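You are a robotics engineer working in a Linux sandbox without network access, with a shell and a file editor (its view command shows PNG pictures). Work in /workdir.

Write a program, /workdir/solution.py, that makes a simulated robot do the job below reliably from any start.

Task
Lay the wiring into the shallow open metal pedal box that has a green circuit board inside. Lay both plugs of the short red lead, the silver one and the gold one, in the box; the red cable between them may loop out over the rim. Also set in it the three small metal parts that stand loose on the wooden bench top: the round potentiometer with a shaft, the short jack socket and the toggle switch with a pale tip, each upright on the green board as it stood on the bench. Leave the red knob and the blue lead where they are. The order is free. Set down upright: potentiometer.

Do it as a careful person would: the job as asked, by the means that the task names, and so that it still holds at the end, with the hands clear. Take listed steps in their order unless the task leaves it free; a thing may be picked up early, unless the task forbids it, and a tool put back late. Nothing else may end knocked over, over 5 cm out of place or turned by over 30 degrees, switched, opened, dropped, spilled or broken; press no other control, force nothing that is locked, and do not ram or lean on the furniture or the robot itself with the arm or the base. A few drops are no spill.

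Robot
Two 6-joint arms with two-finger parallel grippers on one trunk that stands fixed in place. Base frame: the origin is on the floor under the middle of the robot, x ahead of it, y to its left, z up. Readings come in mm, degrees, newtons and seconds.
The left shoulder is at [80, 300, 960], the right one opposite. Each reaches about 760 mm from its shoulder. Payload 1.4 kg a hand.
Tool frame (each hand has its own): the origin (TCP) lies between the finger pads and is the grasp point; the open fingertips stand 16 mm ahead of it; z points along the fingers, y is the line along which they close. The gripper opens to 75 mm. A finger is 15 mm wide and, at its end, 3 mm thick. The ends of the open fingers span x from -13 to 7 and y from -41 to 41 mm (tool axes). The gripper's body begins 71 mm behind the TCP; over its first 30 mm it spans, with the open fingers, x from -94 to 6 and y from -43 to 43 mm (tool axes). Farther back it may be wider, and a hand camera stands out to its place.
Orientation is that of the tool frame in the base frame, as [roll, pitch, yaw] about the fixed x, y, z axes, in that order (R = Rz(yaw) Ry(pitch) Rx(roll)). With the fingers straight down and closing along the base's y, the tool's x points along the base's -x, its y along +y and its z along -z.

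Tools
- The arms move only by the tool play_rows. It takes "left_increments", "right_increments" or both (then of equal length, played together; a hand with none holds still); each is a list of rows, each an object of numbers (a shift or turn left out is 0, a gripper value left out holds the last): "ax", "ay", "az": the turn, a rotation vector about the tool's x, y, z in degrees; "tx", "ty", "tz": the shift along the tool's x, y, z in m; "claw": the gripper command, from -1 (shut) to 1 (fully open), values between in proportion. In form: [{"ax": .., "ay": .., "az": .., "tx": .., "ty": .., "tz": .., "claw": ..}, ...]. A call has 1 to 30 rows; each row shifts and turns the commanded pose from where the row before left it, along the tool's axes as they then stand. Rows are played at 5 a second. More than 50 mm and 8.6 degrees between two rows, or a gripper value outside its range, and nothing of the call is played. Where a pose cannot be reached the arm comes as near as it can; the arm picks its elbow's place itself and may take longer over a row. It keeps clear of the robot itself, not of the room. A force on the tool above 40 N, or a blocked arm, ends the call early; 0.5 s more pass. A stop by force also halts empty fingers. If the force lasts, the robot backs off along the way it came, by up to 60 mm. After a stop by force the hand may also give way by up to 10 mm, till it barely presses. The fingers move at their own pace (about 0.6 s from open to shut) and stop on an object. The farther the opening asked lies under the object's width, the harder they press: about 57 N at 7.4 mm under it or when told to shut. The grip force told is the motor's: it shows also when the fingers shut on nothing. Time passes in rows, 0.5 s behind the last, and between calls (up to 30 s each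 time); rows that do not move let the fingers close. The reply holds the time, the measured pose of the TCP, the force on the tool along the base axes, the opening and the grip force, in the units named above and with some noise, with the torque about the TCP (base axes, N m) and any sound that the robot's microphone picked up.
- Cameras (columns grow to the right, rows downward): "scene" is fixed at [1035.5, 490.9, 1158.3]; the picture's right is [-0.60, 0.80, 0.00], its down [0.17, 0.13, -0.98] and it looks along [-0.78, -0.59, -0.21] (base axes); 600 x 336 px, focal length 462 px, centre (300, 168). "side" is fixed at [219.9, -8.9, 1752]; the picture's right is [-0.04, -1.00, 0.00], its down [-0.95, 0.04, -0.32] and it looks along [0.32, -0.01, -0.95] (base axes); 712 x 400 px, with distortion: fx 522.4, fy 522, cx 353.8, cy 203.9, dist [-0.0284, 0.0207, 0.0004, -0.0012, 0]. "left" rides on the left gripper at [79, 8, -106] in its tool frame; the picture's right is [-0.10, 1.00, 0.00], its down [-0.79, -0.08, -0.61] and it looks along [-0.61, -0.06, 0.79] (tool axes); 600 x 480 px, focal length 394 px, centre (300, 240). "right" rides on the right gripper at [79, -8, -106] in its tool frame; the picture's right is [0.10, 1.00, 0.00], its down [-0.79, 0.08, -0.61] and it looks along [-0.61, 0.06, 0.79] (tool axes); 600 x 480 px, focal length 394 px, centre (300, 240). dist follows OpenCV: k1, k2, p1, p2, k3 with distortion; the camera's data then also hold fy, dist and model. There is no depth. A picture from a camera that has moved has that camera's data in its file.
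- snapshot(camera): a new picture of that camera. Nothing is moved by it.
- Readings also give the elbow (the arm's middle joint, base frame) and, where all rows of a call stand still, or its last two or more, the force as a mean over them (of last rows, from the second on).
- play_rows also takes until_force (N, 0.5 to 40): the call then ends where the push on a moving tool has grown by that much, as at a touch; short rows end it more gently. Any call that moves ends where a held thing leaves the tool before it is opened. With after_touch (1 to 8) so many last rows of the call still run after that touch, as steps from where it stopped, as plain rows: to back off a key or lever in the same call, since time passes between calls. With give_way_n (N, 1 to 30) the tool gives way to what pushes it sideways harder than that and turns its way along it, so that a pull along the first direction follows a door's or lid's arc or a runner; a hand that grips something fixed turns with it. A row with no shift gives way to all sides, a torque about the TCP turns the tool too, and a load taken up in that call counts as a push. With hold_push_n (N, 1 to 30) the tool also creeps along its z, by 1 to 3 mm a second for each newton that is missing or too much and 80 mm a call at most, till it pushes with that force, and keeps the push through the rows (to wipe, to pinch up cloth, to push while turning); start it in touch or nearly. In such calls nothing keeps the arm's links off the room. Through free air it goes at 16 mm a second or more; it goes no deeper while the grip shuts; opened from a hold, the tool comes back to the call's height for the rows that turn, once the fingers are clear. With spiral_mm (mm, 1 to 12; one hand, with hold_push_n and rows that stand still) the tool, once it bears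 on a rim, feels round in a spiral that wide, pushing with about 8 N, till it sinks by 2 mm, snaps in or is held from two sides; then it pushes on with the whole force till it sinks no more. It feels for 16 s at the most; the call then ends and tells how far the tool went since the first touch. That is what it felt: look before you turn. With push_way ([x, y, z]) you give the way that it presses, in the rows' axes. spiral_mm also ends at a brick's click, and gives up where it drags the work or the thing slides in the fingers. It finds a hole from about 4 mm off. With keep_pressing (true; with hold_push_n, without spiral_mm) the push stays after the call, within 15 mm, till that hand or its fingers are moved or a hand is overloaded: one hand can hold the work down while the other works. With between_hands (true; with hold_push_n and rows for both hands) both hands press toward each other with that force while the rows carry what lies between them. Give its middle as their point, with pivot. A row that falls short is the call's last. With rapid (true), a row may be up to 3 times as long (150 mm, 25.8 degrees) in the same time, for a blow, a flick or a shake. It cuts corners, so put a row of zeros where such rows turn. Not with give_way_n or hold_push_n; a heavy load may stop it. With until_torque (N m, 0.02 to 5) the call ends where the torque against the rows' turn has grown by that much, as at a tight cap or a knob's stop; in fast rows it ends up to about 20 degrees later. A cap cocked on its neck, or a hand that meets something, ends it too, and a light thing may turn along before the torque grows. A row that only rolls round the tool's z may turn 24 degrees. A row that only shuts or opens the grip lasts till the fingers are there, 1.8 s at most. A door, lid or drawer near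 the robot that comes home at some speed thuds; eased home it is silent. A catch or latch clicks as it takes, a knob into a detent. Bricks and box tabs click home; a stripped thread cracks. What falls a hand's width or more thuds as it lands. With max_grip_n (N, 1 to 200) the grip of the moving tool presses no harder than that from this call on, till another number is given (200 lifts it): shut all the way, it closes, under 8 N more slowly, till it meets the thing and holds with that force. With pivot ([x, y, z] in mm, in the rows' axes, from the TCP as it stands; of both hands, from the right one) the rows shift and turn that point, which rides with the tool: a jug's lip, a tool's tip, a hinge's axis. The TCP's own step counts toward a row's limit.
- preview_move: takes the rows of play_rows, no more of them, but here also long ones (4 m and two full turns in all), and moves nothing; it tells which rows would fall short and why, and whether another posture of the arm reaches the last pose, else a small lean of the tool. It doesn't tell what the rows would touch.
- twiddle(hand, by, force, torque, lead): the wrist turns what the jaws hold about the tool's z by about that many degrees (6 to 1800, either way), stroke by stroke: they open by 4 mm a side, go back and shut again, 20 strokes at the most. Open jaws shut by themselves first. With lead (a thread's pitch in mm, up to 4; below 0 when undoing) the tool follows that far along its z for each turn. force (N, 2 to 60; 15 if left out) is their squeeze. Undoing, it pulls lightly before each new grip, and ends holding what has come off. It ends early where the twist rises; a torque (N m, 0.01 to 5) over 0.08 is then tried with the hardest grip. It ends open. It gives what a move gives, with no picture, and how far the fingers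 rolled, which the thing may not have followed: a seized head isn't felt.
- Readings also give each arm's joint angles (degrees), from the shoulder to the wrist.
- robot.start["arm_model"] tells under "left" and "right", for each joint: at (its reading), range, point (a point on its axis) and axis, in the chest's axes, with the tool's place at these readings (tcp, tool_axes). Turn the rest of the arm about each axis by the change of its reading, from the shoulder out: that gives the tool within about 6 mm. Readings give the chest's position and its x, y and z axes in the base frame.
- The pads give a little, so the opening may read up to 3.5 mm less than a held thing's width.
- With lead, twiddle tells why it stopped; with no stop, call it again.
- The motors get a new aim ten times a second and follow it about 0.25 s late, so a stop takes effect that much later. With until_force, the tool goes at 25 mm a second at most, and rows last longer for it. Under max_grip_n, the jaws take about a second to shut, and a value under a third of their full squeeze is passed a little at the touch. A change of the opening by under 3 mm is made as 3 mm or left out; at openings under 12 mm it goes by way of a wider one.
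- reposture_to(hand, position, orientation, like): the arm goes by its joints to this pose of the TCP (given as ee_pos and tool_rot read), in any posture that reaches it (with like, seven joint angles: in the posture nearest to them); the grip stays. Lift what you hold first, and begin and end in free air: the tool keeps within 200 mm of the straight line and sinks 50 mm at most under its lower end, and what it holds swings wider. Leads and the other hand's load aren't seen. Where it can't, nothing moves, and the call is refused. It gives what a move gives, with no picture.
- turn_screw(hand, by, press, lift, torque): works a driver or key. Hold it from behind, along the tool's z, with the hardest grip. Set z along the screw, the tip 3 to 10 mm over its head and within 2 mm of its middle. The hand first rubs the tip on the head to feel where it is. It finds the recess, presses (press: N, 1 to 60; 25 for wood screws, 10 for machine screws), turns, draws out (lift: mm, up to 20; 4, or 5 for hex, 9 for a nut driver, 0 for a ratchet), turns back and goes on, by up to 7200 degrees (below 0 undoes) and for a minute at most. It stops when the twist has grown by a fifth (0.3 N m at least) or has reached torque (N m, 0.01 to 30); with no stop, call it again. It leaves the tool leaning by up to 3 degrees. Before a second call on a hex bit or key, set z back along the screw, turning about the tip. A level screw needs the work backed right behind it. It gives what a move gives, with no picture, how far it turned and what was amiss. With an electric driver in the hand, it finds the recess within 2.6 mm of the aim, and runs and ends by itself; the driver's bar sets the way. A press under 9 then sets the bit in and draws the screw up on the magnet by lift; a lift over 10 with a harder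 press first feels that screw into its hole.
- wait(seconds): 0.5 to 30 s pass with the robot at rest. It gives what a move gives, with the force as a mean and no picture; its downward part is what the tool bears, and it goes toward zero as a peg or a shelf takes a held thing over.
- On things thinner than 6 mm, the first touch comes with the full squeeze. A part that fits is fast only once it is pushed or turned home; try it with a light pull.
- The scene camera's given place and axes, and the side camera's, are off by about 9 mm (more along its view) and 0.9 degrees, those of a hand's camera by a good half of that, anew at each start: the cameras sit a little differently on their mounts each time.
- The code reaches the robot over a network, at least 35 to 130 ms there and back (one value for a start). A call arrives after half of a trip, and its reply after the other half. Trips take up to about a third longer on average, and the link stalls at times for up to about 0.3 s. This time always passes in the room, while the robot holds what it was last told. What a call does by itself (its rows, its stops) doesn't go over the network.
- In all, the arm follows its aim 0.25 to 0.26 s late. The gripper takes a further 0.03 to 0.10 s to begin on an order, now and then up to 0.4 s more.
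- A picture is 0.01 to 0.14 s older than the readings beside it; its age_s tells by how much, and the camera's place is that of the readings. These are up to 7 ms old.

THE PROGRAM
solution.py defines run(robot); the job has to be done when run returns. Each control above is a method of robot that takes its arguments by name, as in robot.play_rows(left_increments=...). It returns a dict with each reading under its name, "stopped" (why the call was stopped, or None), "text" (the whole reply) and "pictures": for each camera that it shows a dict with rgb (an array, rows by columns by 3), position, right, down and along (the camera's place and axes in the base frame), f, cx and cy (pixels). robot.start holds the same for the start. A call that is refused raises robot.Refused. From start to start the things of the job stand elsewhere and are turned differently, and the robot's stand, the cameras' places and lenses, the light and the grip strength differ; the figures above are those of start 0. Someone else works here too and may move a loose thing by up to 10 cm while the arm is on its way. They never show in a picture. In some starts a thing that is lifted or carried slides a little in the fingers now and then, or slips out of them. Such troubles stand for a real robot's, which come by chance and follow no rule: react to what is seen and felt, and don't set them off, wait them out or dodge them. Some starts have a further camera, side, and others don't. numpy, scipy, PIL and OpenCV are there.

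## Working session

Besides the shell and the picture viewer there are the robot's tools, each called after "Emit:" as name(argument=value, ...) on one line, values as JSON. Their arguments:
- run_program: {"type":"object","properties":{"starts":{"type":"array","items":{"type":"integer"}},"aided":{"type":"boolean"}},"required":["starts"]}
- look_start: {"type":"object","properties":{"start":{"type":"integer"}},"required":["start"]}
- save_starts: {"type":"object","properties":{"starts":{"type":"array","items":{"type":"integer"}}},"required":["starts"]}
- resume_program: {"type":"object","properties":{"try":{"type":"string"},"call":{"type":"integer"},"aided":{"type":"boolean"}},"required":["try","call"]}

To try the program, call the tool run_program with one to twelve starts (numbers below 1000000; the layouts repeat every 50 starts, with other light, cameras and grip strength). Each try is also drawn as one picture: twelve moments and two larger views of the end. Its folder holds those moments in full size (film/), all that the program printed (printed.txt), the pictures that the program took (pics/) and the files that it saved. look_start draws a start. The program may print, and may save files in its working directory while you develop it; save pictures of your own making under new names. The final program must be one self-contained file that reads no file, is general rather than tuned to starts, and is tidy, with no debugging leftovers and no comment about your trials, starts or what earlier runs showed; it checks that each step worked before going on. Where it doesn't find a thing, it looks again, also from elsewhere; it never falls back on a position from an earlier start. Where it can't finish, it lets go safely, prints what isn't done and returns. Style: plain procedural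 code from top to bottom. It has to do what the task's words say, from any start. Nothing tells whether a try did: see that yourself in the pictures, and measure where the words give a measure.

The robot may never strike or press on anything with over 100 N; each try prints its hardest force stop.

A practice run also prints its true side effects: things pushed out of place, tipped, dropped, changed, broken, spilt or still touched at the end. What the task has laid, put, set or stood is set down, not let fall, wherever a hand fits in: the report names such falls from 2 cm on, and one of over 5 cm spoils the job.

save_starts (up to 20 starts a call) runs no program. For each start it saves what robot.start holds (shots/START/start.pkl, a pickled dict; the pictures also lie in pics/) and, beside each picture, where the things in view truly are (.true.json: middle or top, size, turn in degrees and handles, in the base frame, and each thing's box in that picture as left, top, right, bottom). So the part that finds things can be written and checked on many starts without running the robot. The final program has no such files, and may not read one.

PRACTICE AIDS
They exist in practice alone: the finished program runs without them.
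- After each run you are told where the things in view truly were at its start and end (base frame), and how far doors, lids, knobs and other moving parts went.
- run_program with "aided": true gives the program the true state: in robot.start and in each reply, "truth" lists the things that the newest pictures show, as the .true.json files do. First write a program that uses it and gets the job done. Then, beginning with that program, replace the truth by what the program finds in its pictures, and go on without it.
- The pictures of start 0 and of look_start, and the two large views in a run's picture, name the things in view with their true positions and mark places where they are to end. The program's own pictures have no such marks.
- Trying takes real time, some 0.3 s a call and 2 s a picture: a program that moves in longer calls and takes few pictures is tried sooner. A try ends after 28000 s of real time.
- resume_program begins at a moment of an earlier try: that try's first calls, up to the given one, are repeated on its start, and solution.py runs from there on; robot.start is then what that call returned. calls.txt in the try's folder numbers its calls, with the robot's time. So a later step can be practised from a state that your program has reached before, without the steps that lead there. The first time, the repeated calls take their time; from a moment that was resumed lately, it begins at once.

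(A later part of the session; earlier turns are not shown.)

View /workdir/m.png

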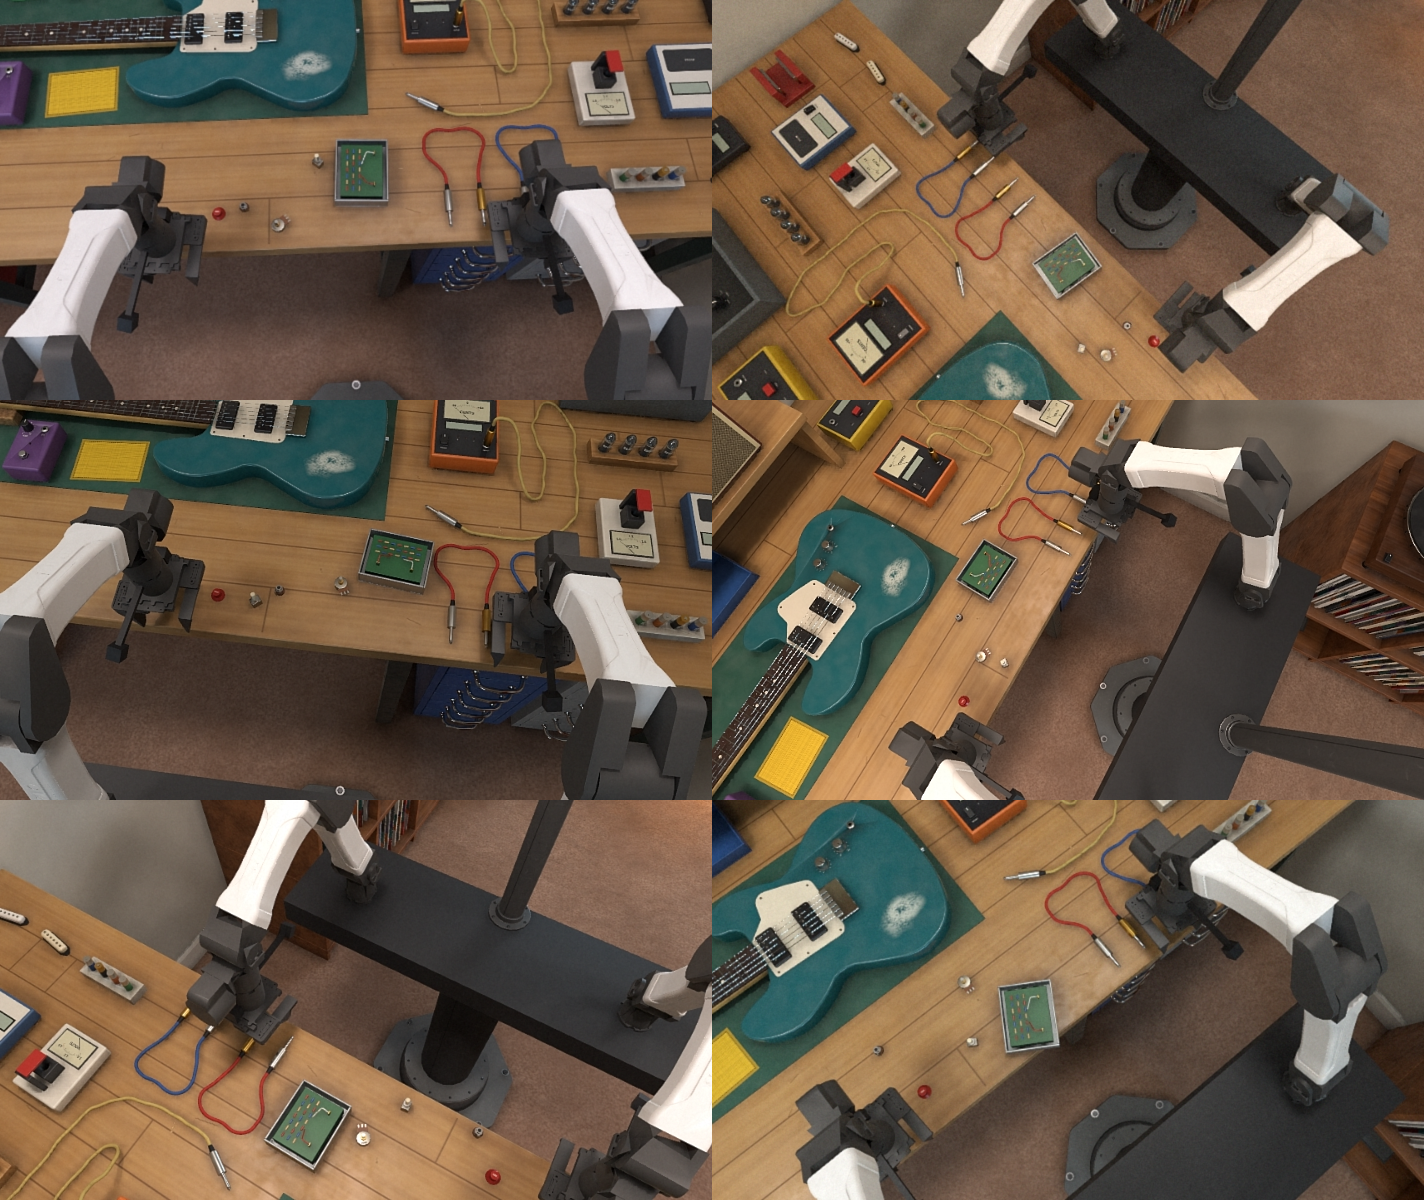

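```bash
cd /workdir; mkdir -p dev; cat > dev/kin.py <<'E'
import numpy as np, pickle
from scipy.spatial.transform import Rotation as Ro
st=pickle.load(open('/workdir/shots/0/start.pkl','rb'))
AM=st['arm_model']; CH=np.array([0,0,960.])
J=[0,1,3,4,5,6]
def fk(h,q,AM=AM):
    m=AM[h]; R=np.eye(3); t=np.zeros(3); ax=[];pt=[]
    for k,j in enumerate(J):
        a=np.array(m['axis'][j]); a=a/np.linalg.norm(a); p=np.array(m['point'][j])
        ax.append(R@a); pt.append(R@p+t+CH)
        r=Ro.from_rotvec(a*np.radians(q[k]-m['at'][j])).as_matrix()
        t=t+R@(p-r@p); R=R@r
    return R@np.array(m['tcp'])+t+CH, R@np.array(m['tool_axes']).T, np.array(ax), np.array(pt)
def ik(h,p,R,q0=None,AM=AM):
    m=AM[h]; lo,hi=np.array([m['range'][j] for j in J]).T
    q=np.array([m['at'][j] for j in J]) if q0 is None else np.array(q0,float)
    for i in range(60):
        P,RR,ax,pt=fk(h,q,AM)
        e=np.r_[p-P,200*Ro.from_matrix(R@RR.T).as_rotvec()]
        if np.abs(e).max()<.2: return q,0
        Jm=np.vstack([np.cross(ax,P-pt).T,200*ax.T])
        d=np.degrees(np.linalg.solve(Jm.T@Jm+25*np.eye(6),Jm.T@e))
        d*=min(1,20/np.abs(d).max())
        q=np.clip(q+d,lo,hi)
    return q,np.linalg.norm(e)
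def toolR(az,tilt):
    R0=np.diag([-1.,1,-1])
    return Ro.from_euler('z',az,degrees=True).as_matrix()@Ro.from_euler('y',-tilt,degrees=True).as_matrix()@R0
E
cat > dev/reach.py <<'E'
from kin import *
print(toolR(0,30))
for d in (-20,20):
    q=np.array([0.21,26.57,93.29+d,59.77,89.64,-.22]); P,R,ax,pt=fk('left',q); print(d,np.linalg.norm(pt[3]-pt[1]))
azs=[0,20,40,60,80,90,100,110,120,130,140,160,180]
print('tilt',azs)
for tilt in (-60,-50,-40,-30,-20,-10,0,10,20,30,35,40,45,50):
    row=[]
    for az in azs:
        best=0;q0=None
        for r in range(400,760,10):
            q,e=ik('left',np.array([60+r,300,885.]),toolR(az,tilt),q0)
            if e==0 and q[2]<160: best=r;q0=q
            elif best: break
        row.append(best)
    print(tilt,row)
E
cd dev; time python3 reach.py
```

```text
[[-0.8660254  0.         0.5      ]
 [ 0.         1.         0.       ]
 [-0.5        0.        -0.8660254]]
-20 448.1410820823726
20 333.5749299228607
tilt [0, 20, 40, 60, 80, 90, 100, 110, 120, 130, 140, 160, 180]
-60 [0, 0, 0, 0, 0, 410, 510, 570, 610, 0, 0, 0, 0]
-50 [0, 0, 0, 0, 0, 450, 520, 570, 610, 400, 0, 0, 0]
-40 [0, 0, 0, 0, 420, 470, 520, 560, 600, 420, 0, 0, 0]
-30 [0, 0, 0, 0, 450, 480, 520, 550, 580, 410, 0, 0, 0]
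-20 [0, 0, 0, 410, 470, 490, 520, 540, 560, 0, 0, 0, 0]
-10 [400, 410, 420, 450, 480, 500, 510, 530, 540, 0, 0, 0, 0]
0 [460, 460, 470, 480, 490, 500, 510, 510, 520, 0, 0, 0, 0]
10 [500, 500, 500, 500, 500, 500, 500, 490, 0, 0, 0, 0, 0]
20 [550, 540, 540, 520, 510, 500, 480, 470, 0, 0, 0, 0, 0]
30 [590, 580, 570, 540, 510, 490, 460, 0, 0, 0, 0, 0, 0]
35 [610, 610, 590, 550, 510, 490, 450, 0, 0, 0, 0, 0, 0]
40 [630, 630, 600, 570, 520, 480, 430, 0, 0, 0, 0, 0, 0]
45 [650, 650, 620, 580, 520, 470, 0, 0, 0, 0, 0, 0, 0]
50 [670, 670, 640, 590, 520, 460, 0, 0, 0, 0, 0, 0, 0]
real	0m39.447s
user	0m39.474s
sys	0m0.068s
```

```bash
cd /workdir; python3 - <<'E'
import cv2,numpy as np
ims=[cv2.resize(cv2.imread(f'/workdir/shots/{s}/pics/000_scene.png'),None,fx=1.3,fy=1.3,interpolation=cv2.INTER_CUBIC) for s in [0,1,5,10,11,22]]
print([i.shape for i in ims])
cv2.imwrite('/workdir/m.png',np.vstack([np.hstack(ims[i:i+2]) for i in (0,2,4)]))
E
```

```text
[(437, 780, 3), (437, 780, 3), (437, 780, 3), (437, 780, 3), (437, 780, 3), (437, 780, 3)]
```

View /workdir/m.png

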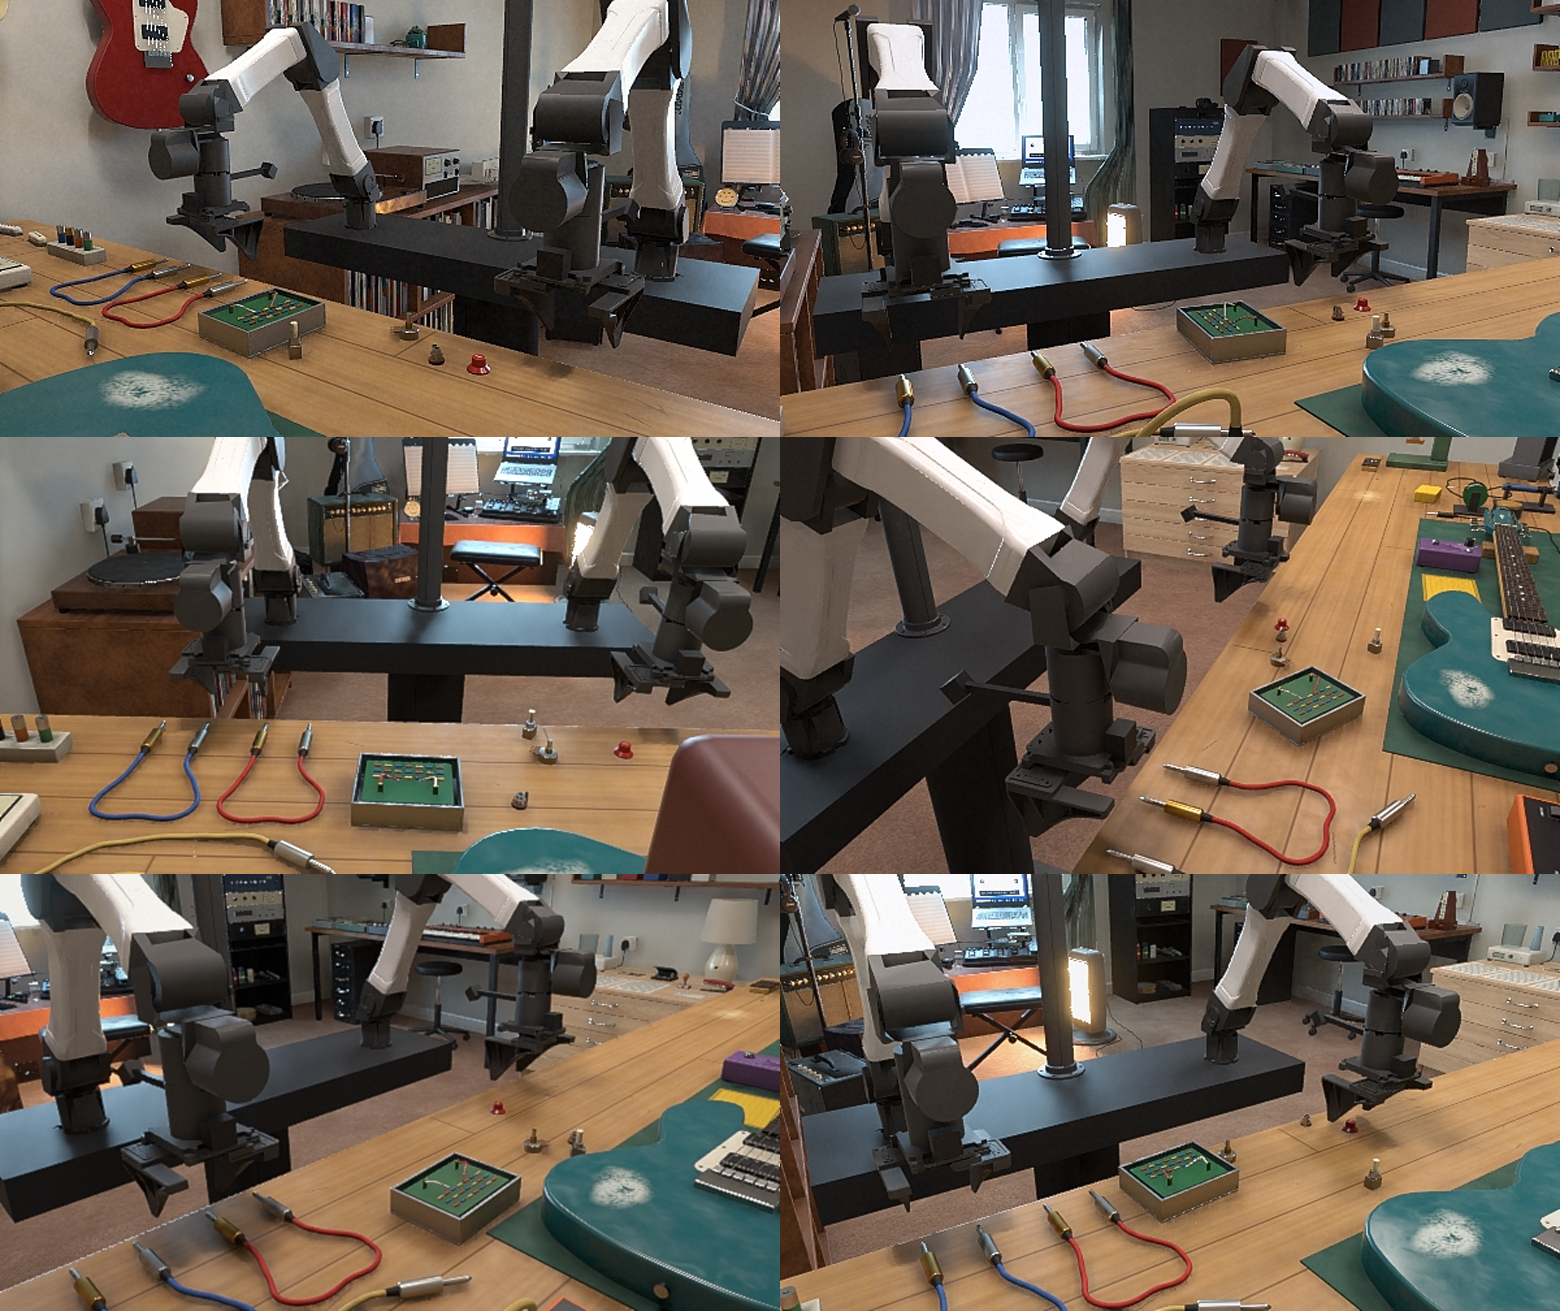

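```bash
cd /workdir; cat > solution.py <<'E'
import numpy as np, pickle
from scipy.spatial.transform import Rotation as Ro
def toolR(az,tilt):
    return Ro.from_euler('z',az,degrees=True).as_matrix()@Ro.from_euler('y',-tilt,degrees=True).as_matrix()@np.diag([-1.,1,-1])
def pose(r,h): return np.array(r[h+'_ee_pos']),Ro.from_euler('xyz',r[h+'_tool_rot'],degrees=True).as_matrix()
def run(robot):
    S={'r':robot.start}
    cmd={h:pose(robot.start,h) for h in ('left','right')}
    log=[]
    def go(h,p,R,claw=None):
        p0,R0=cmd[h]; p=np.array(p,float)
        rv=Ro.from_matrix(R0.T@R).as_rotvec()
        n=int(max(1,np.ceil(np.linalg.norm(p-p0)/25),np.ceil(np.degrees(np.linalg.norm(rv))/6)))
        rows=[]
        for i in range(n):
            Ri=R0@Ro.from_rotvec(rv*i/n).as_matrix()
            t=Ri.T@(p-p0)/n/1000; a=np.degrees(rv)/n
            rows.append(dict(tx=t[0],ty=t[1],tz=t[2],ax=a[0],ay=a[1],az=a[2]))
        if claw is not None: rows[0]['claw']=claw
        r=robot.play_rows(**{h+'_increments':rows})
        cmd[h]=(p,R); S['r']=r
        P,RR=pose(r,h)
        print(h,'t',r['t'],'cmd',p.round(1),'err',(P-p).round(1),np.degrees(Ro.from_matrix(RR@R.T).as_rotvec()).round(1),'F',r[h+'_contact_force'],r['stopped'],'q',r[h+'_joint angles'],list(r.get('pictures',{})))
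        return r
    def snap(c):
        r=robot.snapshot(camera=c); log.append(r); return r
    for h in cmd:
        p,R=cmd[h]
        r=go(h,p+[0,0,100],R)
    print(r['text']); print(r.keys())
    for i in range(3): go('left',*cmd['left'])
    r=robot.wait(seconds=1); print(r['text'])
    for i in range(2):
        go('left',cmd['left'][0]+[0,0,20],cmd['left'][1])
        go('left',cmd['left'][0]+[0,0,-20],cmd['left'][1])
    go('left',[430,200,1040],toolR(-20,-15)); r=snap('left'); print(r['text'], r.get('truth'))
    go('left',[500,60,1000],toolR(-30,5)); snap('left')
    go('left',[540,0,960],toolR(-30,25)); snap('left')
    go('left',[560,-20,940],toolR(-30,35)); snap('left'); snap('scene'); snap('side')
    go('left',[470,150,940],toolR(-20,10)); snap('left')
    go('left',[590,60,940],toolR(-25,30)); snap('left')
    go('left',[420,300,1000],toolR(0,0),claw=-1); snap('left')
    go('right',[480,-200,1030],toolR(10,0)); snap('right')
    go('right',[500,-200,930],toolR(0,10)); snap('right')
    go('right',[500,-100,1000],toolR(25,10),claw=-0.4); snap('right')
    pickle.dump(log,open('log.pkl','wb'))
E
```

```text
(no output)
```

Emit:
run_program(starts=[0], aided=true)

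```text
start 0: the program ran to its end; ended at 30 s after 32 calls; force stops 0; side effects: none; picture: runs/003_start0/film.png
truly, at the start (base frame, mm): red lead silver plug middle [513.0, -185.0, 867.0], turned -90.0 degrees; open pedal chassis middle [583.0, -31.0, 880.0], turned -3.0 degrees; red lead gold plug middle [513.0, -245.0, 867.0], turned 90.0 degrees; potentiometer middle [492.0, 122.0, 875.0], turned 36.0 degrees; spare jack middle [530.0, 184.0, 868.0], turned 136.0 degrees; spare toggle middle [610.0, 49.0, 880.0], turned -130.0 degrees; blue lead silver plug middle [513.0, -325.0, 867.0], turned -90.0 degrees; spare knob middle [520.0, 230.0, 867.0], turned 90.0 degrees; blue lead gold plug middle [513.0, -385.0, 867.0], turned 90.0 degrees; blue lead middle [625.0, -349.0, 864.0]; red lead middle [625.0, -209.0, 864.0]; rechargeable battery middle [550.0, -505.0, 889.0], turned -90.0 degrees; rechargeable battery middle [550.0, -535.0, 889.0], turned -90.0 degrees; battery holder middle [550.0, -550.0, 871.0], turned -90.0 degrees; rechargeable battery middle [550.0, -565.0, 889.0], turned -90.0 degrees; rechargeable battery middle [550.0, -595.0, 889.0], turned -90.0 degrees
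truly, at the end (base frame, mm): red lead silver plug middle [513.0, -185.0, 867.0], turned -90.0 degrees; open pedal chassis middle [583.0, -31.0, 880.0], turned -3.0 degrees; red lead gold plug middle [513.0, -245.0, 867.0], turned 90.0 degrees; potentiometer middle [492.0, 122.0, 875.0], turned 36.0 degrees; spare jack middle [530.0, 184.0, 868.0], turned 136.0 degrees; spare toggle middle [610.0, 49.0, 880.0], turned -130.0 degrees; blue lead silver plug middle [513.0, -325.0, 867.0], turned -90.0 degrees; red lead middle [625.0, -209.0, 864.0]; spare knob middle [520.0, 230.0, 867.0], turned 90.0 degrees; blue lead gold plug middle [513.0, -385.0, 867.0], turned 90.0 degrees; blue lead middle [625.0, -349.0, 864.0]; guitar lead silver plug middle [731.0, -157.0, 867.0], turned 151.0 degrees; rechargeable battery middle [550.0, -505.0, 889.0], turned -90.0 degrees; rechargeable battery middle [550.0, -535.0, 889.0], turned -90.0 degrees; battery holder middle [550.0, -550.0, 871.0], turned -90.0 degrees; rechargeable battery middle [550.0, -565.0, 889.0], turned -90.0 degrees
0.0, 'tilt': 90, 'foot_top_z': [860.0, 875.0]}, {'name': 'blue lead', 'centre': [625.0, -349.0, 864.0], 'corners': [[555.0, -325.0, 867.0], [555.0, -385.0, 867.0], [662.0, -399.0, 863.0], [662.0, -297.0, 863.0]], 'top_z': 867.0}, {'name': 'rechargeable battery', 'centre': [550.0, -505.0, 889.0], 'size': [14.0, 14.0, 50.0], 'yaw': -90.0, 'tilt': 0, 'foot_top_z': [864.0, 914.0]}, {'name': 'red lead', 'centre': [625.0, -209.0, 864.0], 'corners': [[555.0, -185.0, 867.0], [555.0, -245.0, 867.0], [659.0, -257.0, 863.0], [662.0, -158.0, 863.0]], 'top_z': 867.0}, {'name': 'rechargeable battery', 'centre': [550.0, -535.0, 889.0], 'size': [14.0, 14.0, 50.0], 'yaw': -90.0, 'tilt': 0, 'foot_top_z': [864.0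, 914.0]}, {'name': 'battery holder', 'centre': [550.0, -550.0, 871.0], 'size': [130.0, 40.0, 22.0], 'yaw': -90.0, 'tilt': 0, 'foot_top_z': [860.0, 882.0]}, {'name': 'rechargeable battery', 'centre': [550.0, -565.0, 889.0], 'size': [14.0, 14.0, 50.0], 'yaw': -90.0, 'tilt': 0, 'foot_top_z': [864.0, 914.0]}, {'name': 'rechargeable battery', 'centre': [550.0, -595.0, 889.0], 'size': [14.0, 14.0, 50.0], 'yaw': -90.0, 'tilt': 0, 'foot_top_z': [864.0, 914.0]}]
left t 13.5 cmd [ 500.   60. 1000.] err [ 13.6 107.6 -17.1] [ -2.8 -12.7  16.3] F [-12.2, 4.5, -4.7] None q [17.1, 42.9, 0.0, 44.4, 75.0, 93.2, 2.9] []
left t 15.1 cmd [540.   0. 960.] err [ 37.3 121.3 -10.1] [ -2.7 -12.   16.2] F [10.1, -2.6, 2.3] None q [20.5, 39.1, 0.0, 63.9, 40.2, 95.8, 4.4] []
left t 16.3 cmd [560. -20. 940.] err [ 46.7 129.7  -4. ] [ -2.5 -12.1  16.6] F [-0.2, 0.5, -0.1] None q [21.0, 38.5, 0.0, 73.0, 21.7, 97.2, 3.8] []
left t 19.0 cmd [470. 150. 940.] err [  9.5  94.7 -32.3] [ -2.4 -12.9  16.5] F [7.1, -0.8, 0.2] None q [7.9, 23.2, 0.0, 93.6, 40.3, 92.0, 4.0] []
left t 21.1 cmd [590.  60. 940.] err [ 21.3 133.2   3.1] [ -2.7 -12.4  16.4] F [-10.1, 2.3, -1.8] None q [11.7, 37.4, 0.0, 70.9, 29.2, 92.9, 1.8] []
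left t 24.5 cmd [ 420.  300. 1000.] err [-40.9  77.4 -55.8] [ -2.1 -13.   16.5] F [5.0, 1.6, 0.4] None q [-15.7, 10.6, 0.0, 100.4, 56.5, 86.2, 1.2] []
right t 25.8 cmd [ 480. -200. 1030.] err [-58.  -72.6 -33.5] [-0.2 -0.7 -6.6] F [-2.3, -1.2, -2.1] None q [4.4, 31.4, 0.0, 60.5, 87.5, 90.3, 1.0] []
right t 27.6 cmd [ 500. -200.  930.] err [-58.5 -72.1 -34.3] [ 0.1 -0.  -6.1] F [7.2, 0.5, 0.6] None q [3.7, 26.6, 0.0, 90.0, 53.5, 91.6, 9.7] []
right t 29.4 cmd [ 500. -100. 1000.] err [-46.5 -75.2 -29.5] [-0.2 -0.7 -7.2] F [-8.7, -3.2, -4.1] None q [17.8, 32.4, 0.0, 64.1, 72.9, 90.5, 0.0] []
```

```bash
cd /workdir/runs/003_start0; ls -R . | head -60; cut -c1-420 printed.txt | head -90; cat calls.txt | head -40
```

```text
.:
calls.txt
film
film.png
log.pkl
pics
printed.txt
solution.py

./film:
00_0s.png
01_5s.png
02_5s.png
03_10s.png
04_10s.png
05_16s.png
06_16s.png
07_17s.png
08_17s.png
09_25s.png
10_25s.png
11_30s.png

./pics:
000_left.json
000_left.png
000_right.json
000_right.png
000_scene.json
000_scene.png
000_side.json
000_side.png
014_left.json
014_left.png
016_left.json
016_left.png
018_left.json
018_left.png
021_left.json
021_left.png
022_scene.json
022_scene.png
023_side.json
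023_side.png
025_left.json
025_left.png
027_left.json
027_left.png
030_left.json
030_left.png
032_right.json
032_right.png
034_right.json
034_right.png
036_right.json
036_right.png
left t 1.4 cmd [398.1 297.8 985.5] err [-1.9 -1.  -2.1] [ 0.   0.5 -0.1] F [-6.4, -0.2, -3.7] None q [0.4, 24.5, 0.0, 73.9, 81.7, 89.6, -0.1] []
right t 2.9 cmd [ 397.8 -300.4  984.2] err [-0.8 -0.3 -8. ] [-0.   0.8 -0.1] F [-1.4, 0.6, -3.4] None q [0.2, 25.0, 0.0, 74.9, 80.7, 90.5, -0.3] []
t: 2.9
left_ee_pos: [396.4, 296.9, 983.8]
left_tool_rot: [-179.6, -0.1, 179.5]
left_contact_force: [-2.2, -0.3, -2.2]
left_ft_torque: [0.02, -0.09, 0.01]
left_width: 74.9
left_grasp_force: 0.0
left_joint angles: [0.4, 24.5, 0.0, 73.8, 81.7, 89.6, -0.1]
left_elbow: [190.2, 299.2, 1199.9]
right_ee_pos: [397.0, -300.7, 976.2]
right_tool_rot: [-179.5, -0.6, -179.6]
right_contact_force: [-1.4, 0.6, -3.4]
right_ft_torque: [0.01, -0.05, 0.0]
right_width: 74.9
right_grasp_force: 0.1
right_joint angles: [0.2, 25.0, 0.0, 74.9, 80.7, 90.5, -0.3]
right_elbow: [192.0, -299.9, 1199.0]
right joints allow a turn about the tool's z of: [120.0, -120.0]
chest position: [-0.0, -0.1, 959.9]
chest axes: [[1.0, 0.0, 0.0], [0.0, 1.0, 0.0], [0.0, 0.0, 1.0]]
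dict_keys(['stopped', 'text', 't', 'left_ee_pos', 'left_tool_rot', 'left_contact_force', 'left_ft_torque', 'left_width', 'left_grasp_force', 'left_joint angles', 'left_elbow', 'right_ee_pos', 'right_tool_rot', 'right_contact_force', 'right_ft_torque', 'right_width', 'right_grasp_force', 'right_joint angles', 'right_elbow', "right joints allow a turn about the tool's z of", 'chest position', 'chest axes', 'truth', 'pi
left t 3.7 cmd [398.1 297.8 985.5] err [-1.7 -0.9 -1.7] [ 0.   0.4 -0.1] F [-1.9, 0.4, -2.9] None q [0.4, 24.5, 0.0, 73.8, 81.7, 89.6, -0.1] []
left t 4.6 cmd [398.1 297.8 985.5] err [-1.7 -0.9 -1.6] [ 0.   0.4 -0.1] F [-1.3, -0.1, -2.9] None q [0.4, 24.5, 0.0, 73.8, 81.7, 89.6, -0.1] []
left t 5.4 cmd [398.1 297.8 985.5] err [-1.6 -0.9 -1.6] [ 0.   0.4 -0.1] F [-1.8, 0.0, -2.7] None q [0.4, 24.5, 0.0, 73.8, 81.7, 89.6, -0.1] []
t: 7.0
left_ee_pos: [396.4, 296.7, 983.8]
left_tool_rot: [-179.6, 0.0, 179.5]
left_contact_force: [-1.5, 0.3, -1.3]
left_mean force: [-1.75, 0.3, -2.19]
left_ft_torque: [-0.01, -0.06, -0.05]
left_width: 74.9
left_grasp_force: 0.1
left_joint angles: [0.4, 24.5, 0.0, 73.8, 81.7, 89.6, -0.1]
left_elbow: [188.9, 299.0, 1200.2]
right_ee_pos: [397.0, -300.8, 976.5]
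right_tool_rot: [-179.5, -0.6, -179.6]
right_contact_force: [-0.9, 1.4, -2.0]
right_mean force: [-0.51, 0.44, -1.9]
right_ft_torque: [0.0, -0.03, -0.04]
right_width: 74.9
right_grasp_force: 0.1
right_joint angles: [0.2, 25.0, 0.0, 74.8, 80.7, 90.5, -0.3]
right_elbow: [192.0, -299.9, 1199.0]
chest position: [-0.0, -0.1, 959.9]
chest axes: [[1.0, 0.0, 0.0], [0.0, 1.0, 0.0], [0.0, 0.0, 1.0]]
left t 7.9 cmd [ 398.1  297.8 1005.5] err [-1.7 -0.5  1.5] [-0.  -0.3 -0. ] F [-9.0, -0.7, -4.6] None q [0.3, 24.6, 0.0, 68.2, 86.5, 89.6, -0.2] []
left t 8.7 cmd [398.1 297.8 985.5] err [ 0.1 -1.   2.2] [ 0.  -0.  -0.1] F [2.4, 0.3, 2.6] None q [0.3, 24.6, 0.0, 72.8, 82.2, 89.6, -0.1] []
left t 9.6 cmd [ 398.1  297.8 1005.5] err [-1.1 -1.5  1.1] [-0.  -0.4 -0.1] F [-5.5, -0.1, -4.2] None q [0.4, 24.7, 0.0, 68.2, 86.4, 89.6, -0.1] []
left t 10.5 cmd [398.1 297.8 985.5] err [ 0.2 -1.1 -1. ] [ 0.   0.1 -0.1] F [5.3, 1.2, 2.5] None q [0.4, 24.7, 0.0, 73.4, 81.7, 89.6, -0.1] []
left t 11.3 cmd [ 430.  200. 1040.] err [-27.9  80.9 -44.3] [ -2.8 -13.2  16.7] F [-9.4, 0.3, -4.5] None q [3.1, 28.1, 0.0, 66.1, 87.4, 89.9, -0.1] []
taken [{'name': 'red lead silver plug', 'centre': [513.0, -185.0, 867.0], 'size': [15.0, 15.0, 64.0], 'yaw': -90.0, 'tilt': 90, 'foot_top_z': [860.0, 875.0]}, {'name': 'open pedal chassis', 'centre': [583.0, -31.0, 880.0], 'size': [120.0, 95.0, 40.0], 'yaw': -3.0, 'tilt': 0, 'foot_top_z': [860.0, 900.0]}, {'name': 'red lead gold plug', 'centre': [513.0, -245.0, 867.0], 'size': [15.0, 15.0, 64.0], 'yaw': 90.0, 'tilt':
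left t 13.5 cmd [ 500.   60. 1000.] err [ 13.6 107.6 -17.1] [ -2.8 -12.7  16.3] F [-12.2, 4.5, -4.7] None q [17.1, 42.9, 0.0, 44.4, 75.0, 93.2, 2.9] []
left t 15.1 cmd [540.   0. 960.] err [ 37.3 121.3 -10.1] [ -2.7 -12.   16.2] F [10.1, -2.6, 2.3] None q [20.5, 39.1, 0.0, 63.9, 40.2, 95.8, 4.4] []
left t 16.3 cmd [560. -20. 940.] err [ 46.7 129.7  -4. ] [ -2.5 -12.1  16.6] F [-0.2, 0.5, -0.1] None q [21.0, 38.5, 0.0, 73.0, 21.7, 97.2, 3.8] []
left t 19.0 cmd [470. 150. 940.] err [  9.5  94.7 -32.3] [ -2.4 -12.9  16.5] F [7.1, -0.8, 0.2] None q [7.9, 23.2, 0.0, 93.6, 40.3, 92.0, 4.0] []
left t 21.1 cmd [590.  60. 940.] err [ 21.3 133.2   3.1] [ -2.7 -12.4  16.4] F [-10.1, 2.3, -1.8] None q [11.7, 37.4, 0.0, 70.9, 29.2, 92.9, 1.8] []
left t 24.5 cmd [ 420.  300. 1000.] err [-40.9  77.4 -55.8] [ -2.1 -13.   16.5] F [5.0, 1.6, 0.4] None q [-15.7, 10.6, 0.0, 100.4, 56.5, 86.2, 1.2] []
right t 25.8 cmd [ 480. -200. 1030.] err [-58.  -72.6 -33.5] [-0.2 -0.7 -6.6] F [-2.3, -1.2, -2.1] None q [4.4, 31.4, 0.0, 60.5, 87.5, 90.3, 1.0] []
right t 27.6 cmd [ 500. -200.  930.] err [-58.5 -72.1 -34.3] [ 0.1 -0.  -6.1] F [7.2, 0.5, 0.6] None q [3.7, 26.6, 0.0, 90.0, 53.5, 91.6, 9.7] []
right t 29.4 cmd [ 500. -100. 1000.] err [-46.5 -75.2 -29.5] [-0.2 -0.7 -7.2] F [-8.7, -3.2, -4.1] None q [17.8, 32.4, 0.0, 64.1, 72.9, 90.5, 0.0] []
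1 1.4 s play_rows
2 2.9 s play_rows
3 3.7 s play_rows
4 4.6 s play_rows
5 5.4 s play_rows
6 7.0 s wait
7 7.9 s play_rows
8 8.7 s play_rows
9 9.6 s play_rows
10 10.5 s play_rows
11 11.3 s play_rows
12 11.4 s snapshot
13 13.5 s play_rows
14 13.7 s snapshot
15 15.1 s play_rows
16 15.2 s snapshot
17 16.3 s play_rows
18 16.5 s snapshot
19 16.6 s snapshot
20 16.8 s snapshot
21 19.0 s play_rows
22 19.2 s snapshot
23 21.1 s play_rows
24 21.3 s snapshot
25 24.5 s play_rows
26 24.7 s snapshot
27 25.8 s play_rows
28 25.9 s snapshot
29 27.6 s play_rows
30 27.7 s snapshot
31 29.4 s play_rows
32 29.5 s snapshot
```

```bash
cd /workdir; cat > dev/mont.py <<'E'
import cv2,numpy as np,sys,os
# usage: mont.py cols scale files...
cols=int(sys.argv[1]); sc=float(sys.argv[2]); fs=sys.argv[3:]
ims=[]
for f in fs:
    im=cv2.imread(f)
    if any(k in os.path.basename(f) for k in('left','right')): im=im[::-1,::-1].copy()
    im=cv2.resize(im,None,fx=sc,fy=sc,interpolation=cv2.INTER_CUBIC if sc>1 else cv2.INTER_AREA)
    cv2.putText(im,'/'.join(f.split('/')[-3::2])[-28:],(4,14),0,.45,(0,255,255),1)
    ims.append(im)
H=max(i.shape[0] for i in ims);W=max(i.shape[1] for i in ims)
rows=(len(ims)+cols-1)//cols
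out=np.zeros((rows*H,cols*W,3),np.uint8)
for k,i in enumerate(ims): out[k//cols*H:k//cols*H+i.shape[0],k%cols*W:k%cols*W+i.shape[1]]=i
cv2.imwrite('/workdir/m.png',out)
E
cd runs/003_start0/pics; python3 /workdir/dev/mont.py 3 1 014_left.png 016_left.png 018_left.png 021_left.png 025_left.png 027_left.png 030_left.png 032_right.png 036_right.png
```

```text
(no output)
```

View /workdir/m.png

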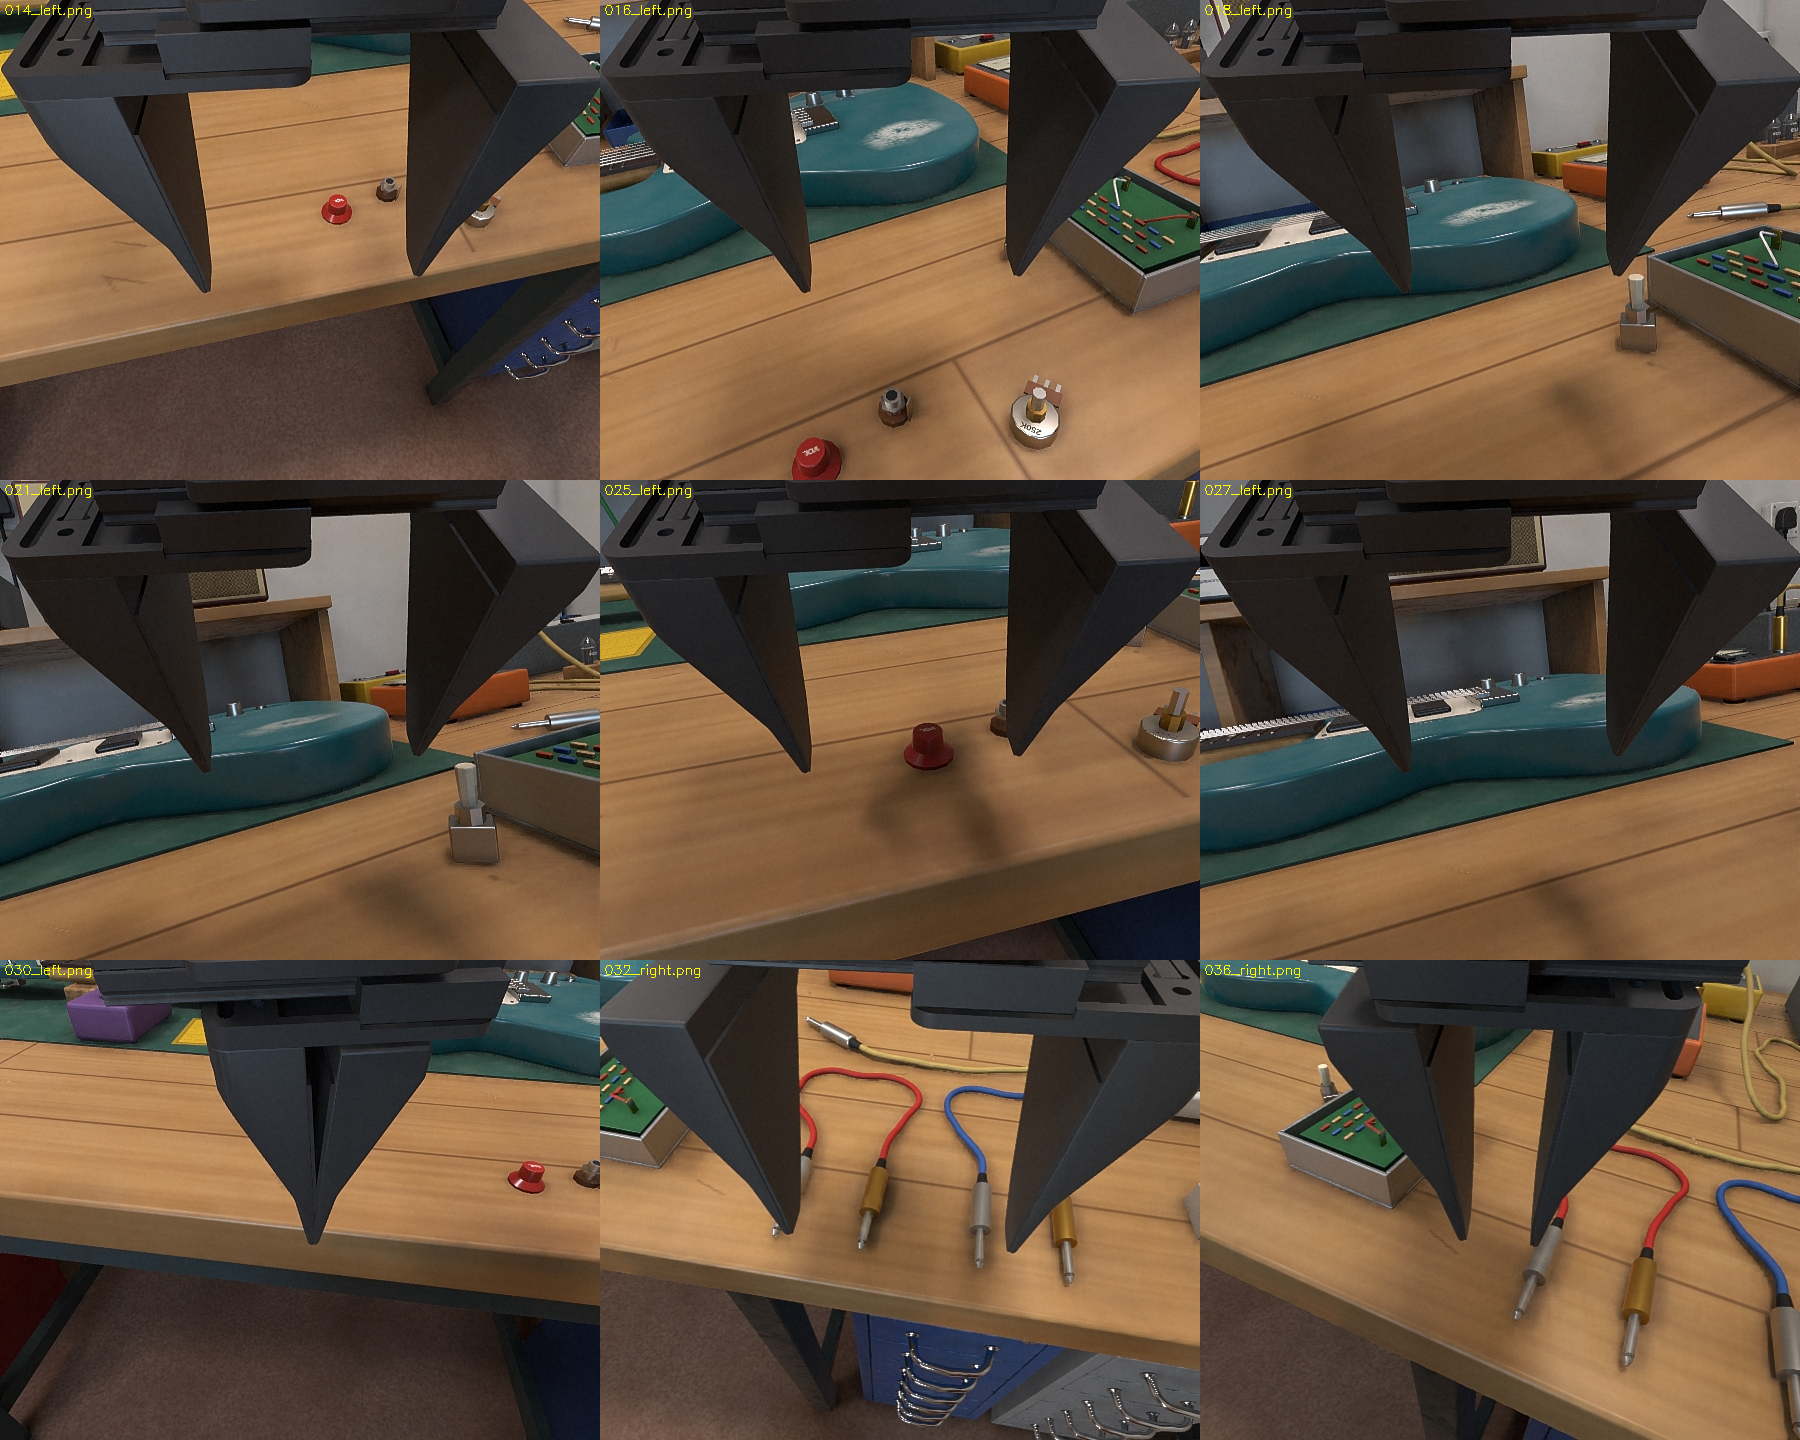

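```bash
cd /workdir; cat > dev/lib0.py <<'E'
import numpy as np, pickle, cv2
from scipy.spatial.transform import Rotation as Ro
J=[0,1,3,4,5,6]
G={}
def rot(v): return cv2.Rodrigues(np.asarray(v,float))[0]
def unrot(R): return Ro.from_matrix(R).as_rotvec()
def toolR(az,tilt): return rot([0,0,np.radians(az)])@rot([0,-np.radians(tilt),0])@np.diag([-1.,1,-1])
def pose(r,h): return np.array(r[h+'_ee_pos']),Ro.from_euler('xyz',r[h+'_tool_rot'],degrees=True).as_matrix()
def fk(h,q):
    m=G['am'][h]; R=np.eye(3); t=np.zeros(3); ax=[];pt=[]; CH=G['chest']
    for k,j in enumerate(J):
        a=np.array(m['axis'][j]); a=a/np.linalg.norm(a); p=np.array(m['point'][j])
        ax.append(R@a); pt.append(R@p+t+CH)
        r=rot(a*np.radians(q[k]-m['at'][j]))
        t=t+R@(p-r@p); R=R@r
    return R@np.array(m['tcp'])+t+CH, R@np.array(m['tool_axes']).T, np.array(ax), np.array(pt)
def ik(h,p,R,q0=None):
    m=G['am'][h]; lo,hi=np.array([m['range'][j] for j in J]).T
    lo=lo+3; hi=hi-3; lo[2]=28
    q=np.array([m['at'][j] for j in J]) if q0 is None else np.array(q0,float)
    for i in range(40):
        P,RR,ax,pt=fk(h,q)
        e=np.r_[p-P,200*unrot(R@RR.T)]
        if np.abs(e).max()<.3: return q
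        Jm=np.vstack([np.cross(ax,P-pt).T,200*ax.T])
        d=np.degrees(np.linalg.solve(Jm.T@Jm+25*np.eye(6),Jm.T@e))
        d*=min(1,20/np.abs(d).max())
        q=np.clip(q+d,lo,hi)
    return None
def init(robot):
    G.update(robot=robot,r=robot.start,am=robot.start['arm_model'],chest=np.array(robot.start['chest position']),log=[])
    G['cmd']={h:pose(robot.start,h) for h in ('left','right')}
def play(h,poses,claw=None,**kw):
    rows=[]; p0,R0=G['cmd'][h]
    for p,R in poses:
        t=R0.T@(p-p0)/1000; a=np.degrees(unrot(R0.T@R)); p0,R0=p,R
        rows.append(dict(tx=t[0],ty=t[1],tz=t[2],ax=a[0],ay=a[1],az=a[2]))
    if claw is not None: rows[0]['claw']=claw
    for i in range(0,len(rows),30):
        r=G['robot'].play_rows(**{h+'_increments':rows[i:i+30]},**kw)
    G['cmd'][h]=(p0,R0); G['r']=r
    P,RR=pose(r,h)
    print(h,'t',r['t'],'cmd',p0.round(1),'err',(P-p0).round(1),np.degrees(unrot(RR@R0.T)).round(1),'F',r[h+'_contact_force'],'w',r[h+'_width'],r['stopped'],'q',r[h+'_joint angles'])
    return r
def go(h,p,R,claw=None,step=25,**kw):
    p0,R0=G['cmd'][h]; p=np.array(p,float)
    rv=unrot(R0.T@R)
    n=int(max(1,np.ceil(np.linalg.norm(p-p0)/step),np.ceil(np.degrees(np.linalg.norm(rv))/6)))
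    return play(h,[(p0+(p-p0)*i/n,R0@rot(rv*i/n)) for i in range(1,n+1)],claw,**kw)
def goj(h,p,R,claw=None):
    q0=ik(h,*G['cmd'][h]); q1=ik(h,np.array(p,float),R)
    if q1 is None: print('unreachable',p); return None
    P0=G['cmd'][h][0]
    n=int(max(1,np.ceil(np.abs(q1-q0).sum()/8),np.ceil(np.linalg.norm(p-P0)/25)))
    ps=[fk(h,q0+(q1-q0)*i/n)[:2] for i in range(1,n)]
    ps=[(a,Ro.from_matrix(b).as_matrix()) for a,b in ps]
    return play(h,ps+[(np.array(p,float),R)],claw)
def snap(c):
    r=G['robot'].snapshot(camera=c); G['log'].append(r); G['r']=r; return r
def save():
    pickle.dump({'start':G['robot'].start,'log':G['log']},open('log.pkl','wb'))
def truth():
    return {t['name']:t for t in G['r']['truth']}
def lookpose(h,target,az,tilt,dist,off=18,side=0):
    R=toolR(az,tilt); s=1 if h=='left' else -1
    a=np.radians(37.6-off)
    d=np.array([-np.sin(a),side,np.cos(a)]); d/=np.linalg.norm(d)
    return np.array(target)-R@(d*dist+[79,8*s,-106]),R
E
cat > dev/e2.py <<'E'
def run(robot):
    init(robot); T=truth()
    for h in ('left','right'):
        p,R=G['cmd'][h]; go(h,p+[0,0,90],R)
    box=np.array(T['open pedal chassis']['centre'])+[0,0,15]
    for h,s in (('left',1),('right',-1)):
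        b=np.array([60,300*s]); az0=np.degrees(np.arctan2(*(box[:2]-b)[::-1]))
        k=0
        for daz,tilt,dist,off in [(0,20,300,18),(0,10,220,18),(0,35,300,18),(0,35,220,16),(0,45,200,14),(-50,25,260,18),(50,25,260,18),(90,5,260,18),(110*1,-20,250,18),(-90,5,260,18),(-110,-20,250,18),(0,25,380,18),(20,30,200,18),(-20,30,200,18)]:
            p,R=lookpose(h,box,az0+daz,tilt,dist,off)
            if p[2]<935: print('low',p); continue
            if goj(h,p,R,claw=-1) is not None: snap(h)
        if h=='left':
            for n in ('potentiometer','spare jack','spare toggle'):
                c=np.array(T[n]['centre']); az0=np.degrees(np.arctan2(*(c[:2]-b)[::-1]))
                for daz,tilt,dist,off in [(0,15,200,18),(25,42,190,20),(-25,35,185,20)]:
                    p,R=lookpose(h,c,az0+daz,tilt,dist,off)
                    p[2]=max(p[2],925)
                    goj(h,p+[0,0,25],R)
                    if goj(h,p,R) is not None: snap(h)
                    goj(h,p+[0,0,25],R)
        else:
            c=np.array(T['red lead silver plug']['centre'])+[20,-30,0]
            for az,tilt,dist in [(0,10,200),(40,20,200),(0,35,220)]:
                p,R=lookpose(h,c,az,tilt,dist); p[2]=max(p[2],935)
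                if goj(h,p,R) is not None: snap(h)
        goj(h,np.array([400,330*s,980.]),toolR(0,5))
        for claw in (-.5,0,.5,1):
            play(h,[G['cmd'][h]]*2,claw); snap(h)
    save()
E
cat dev/lib0.py dev/e2.py > solution.py
```

```text
(no output)
```

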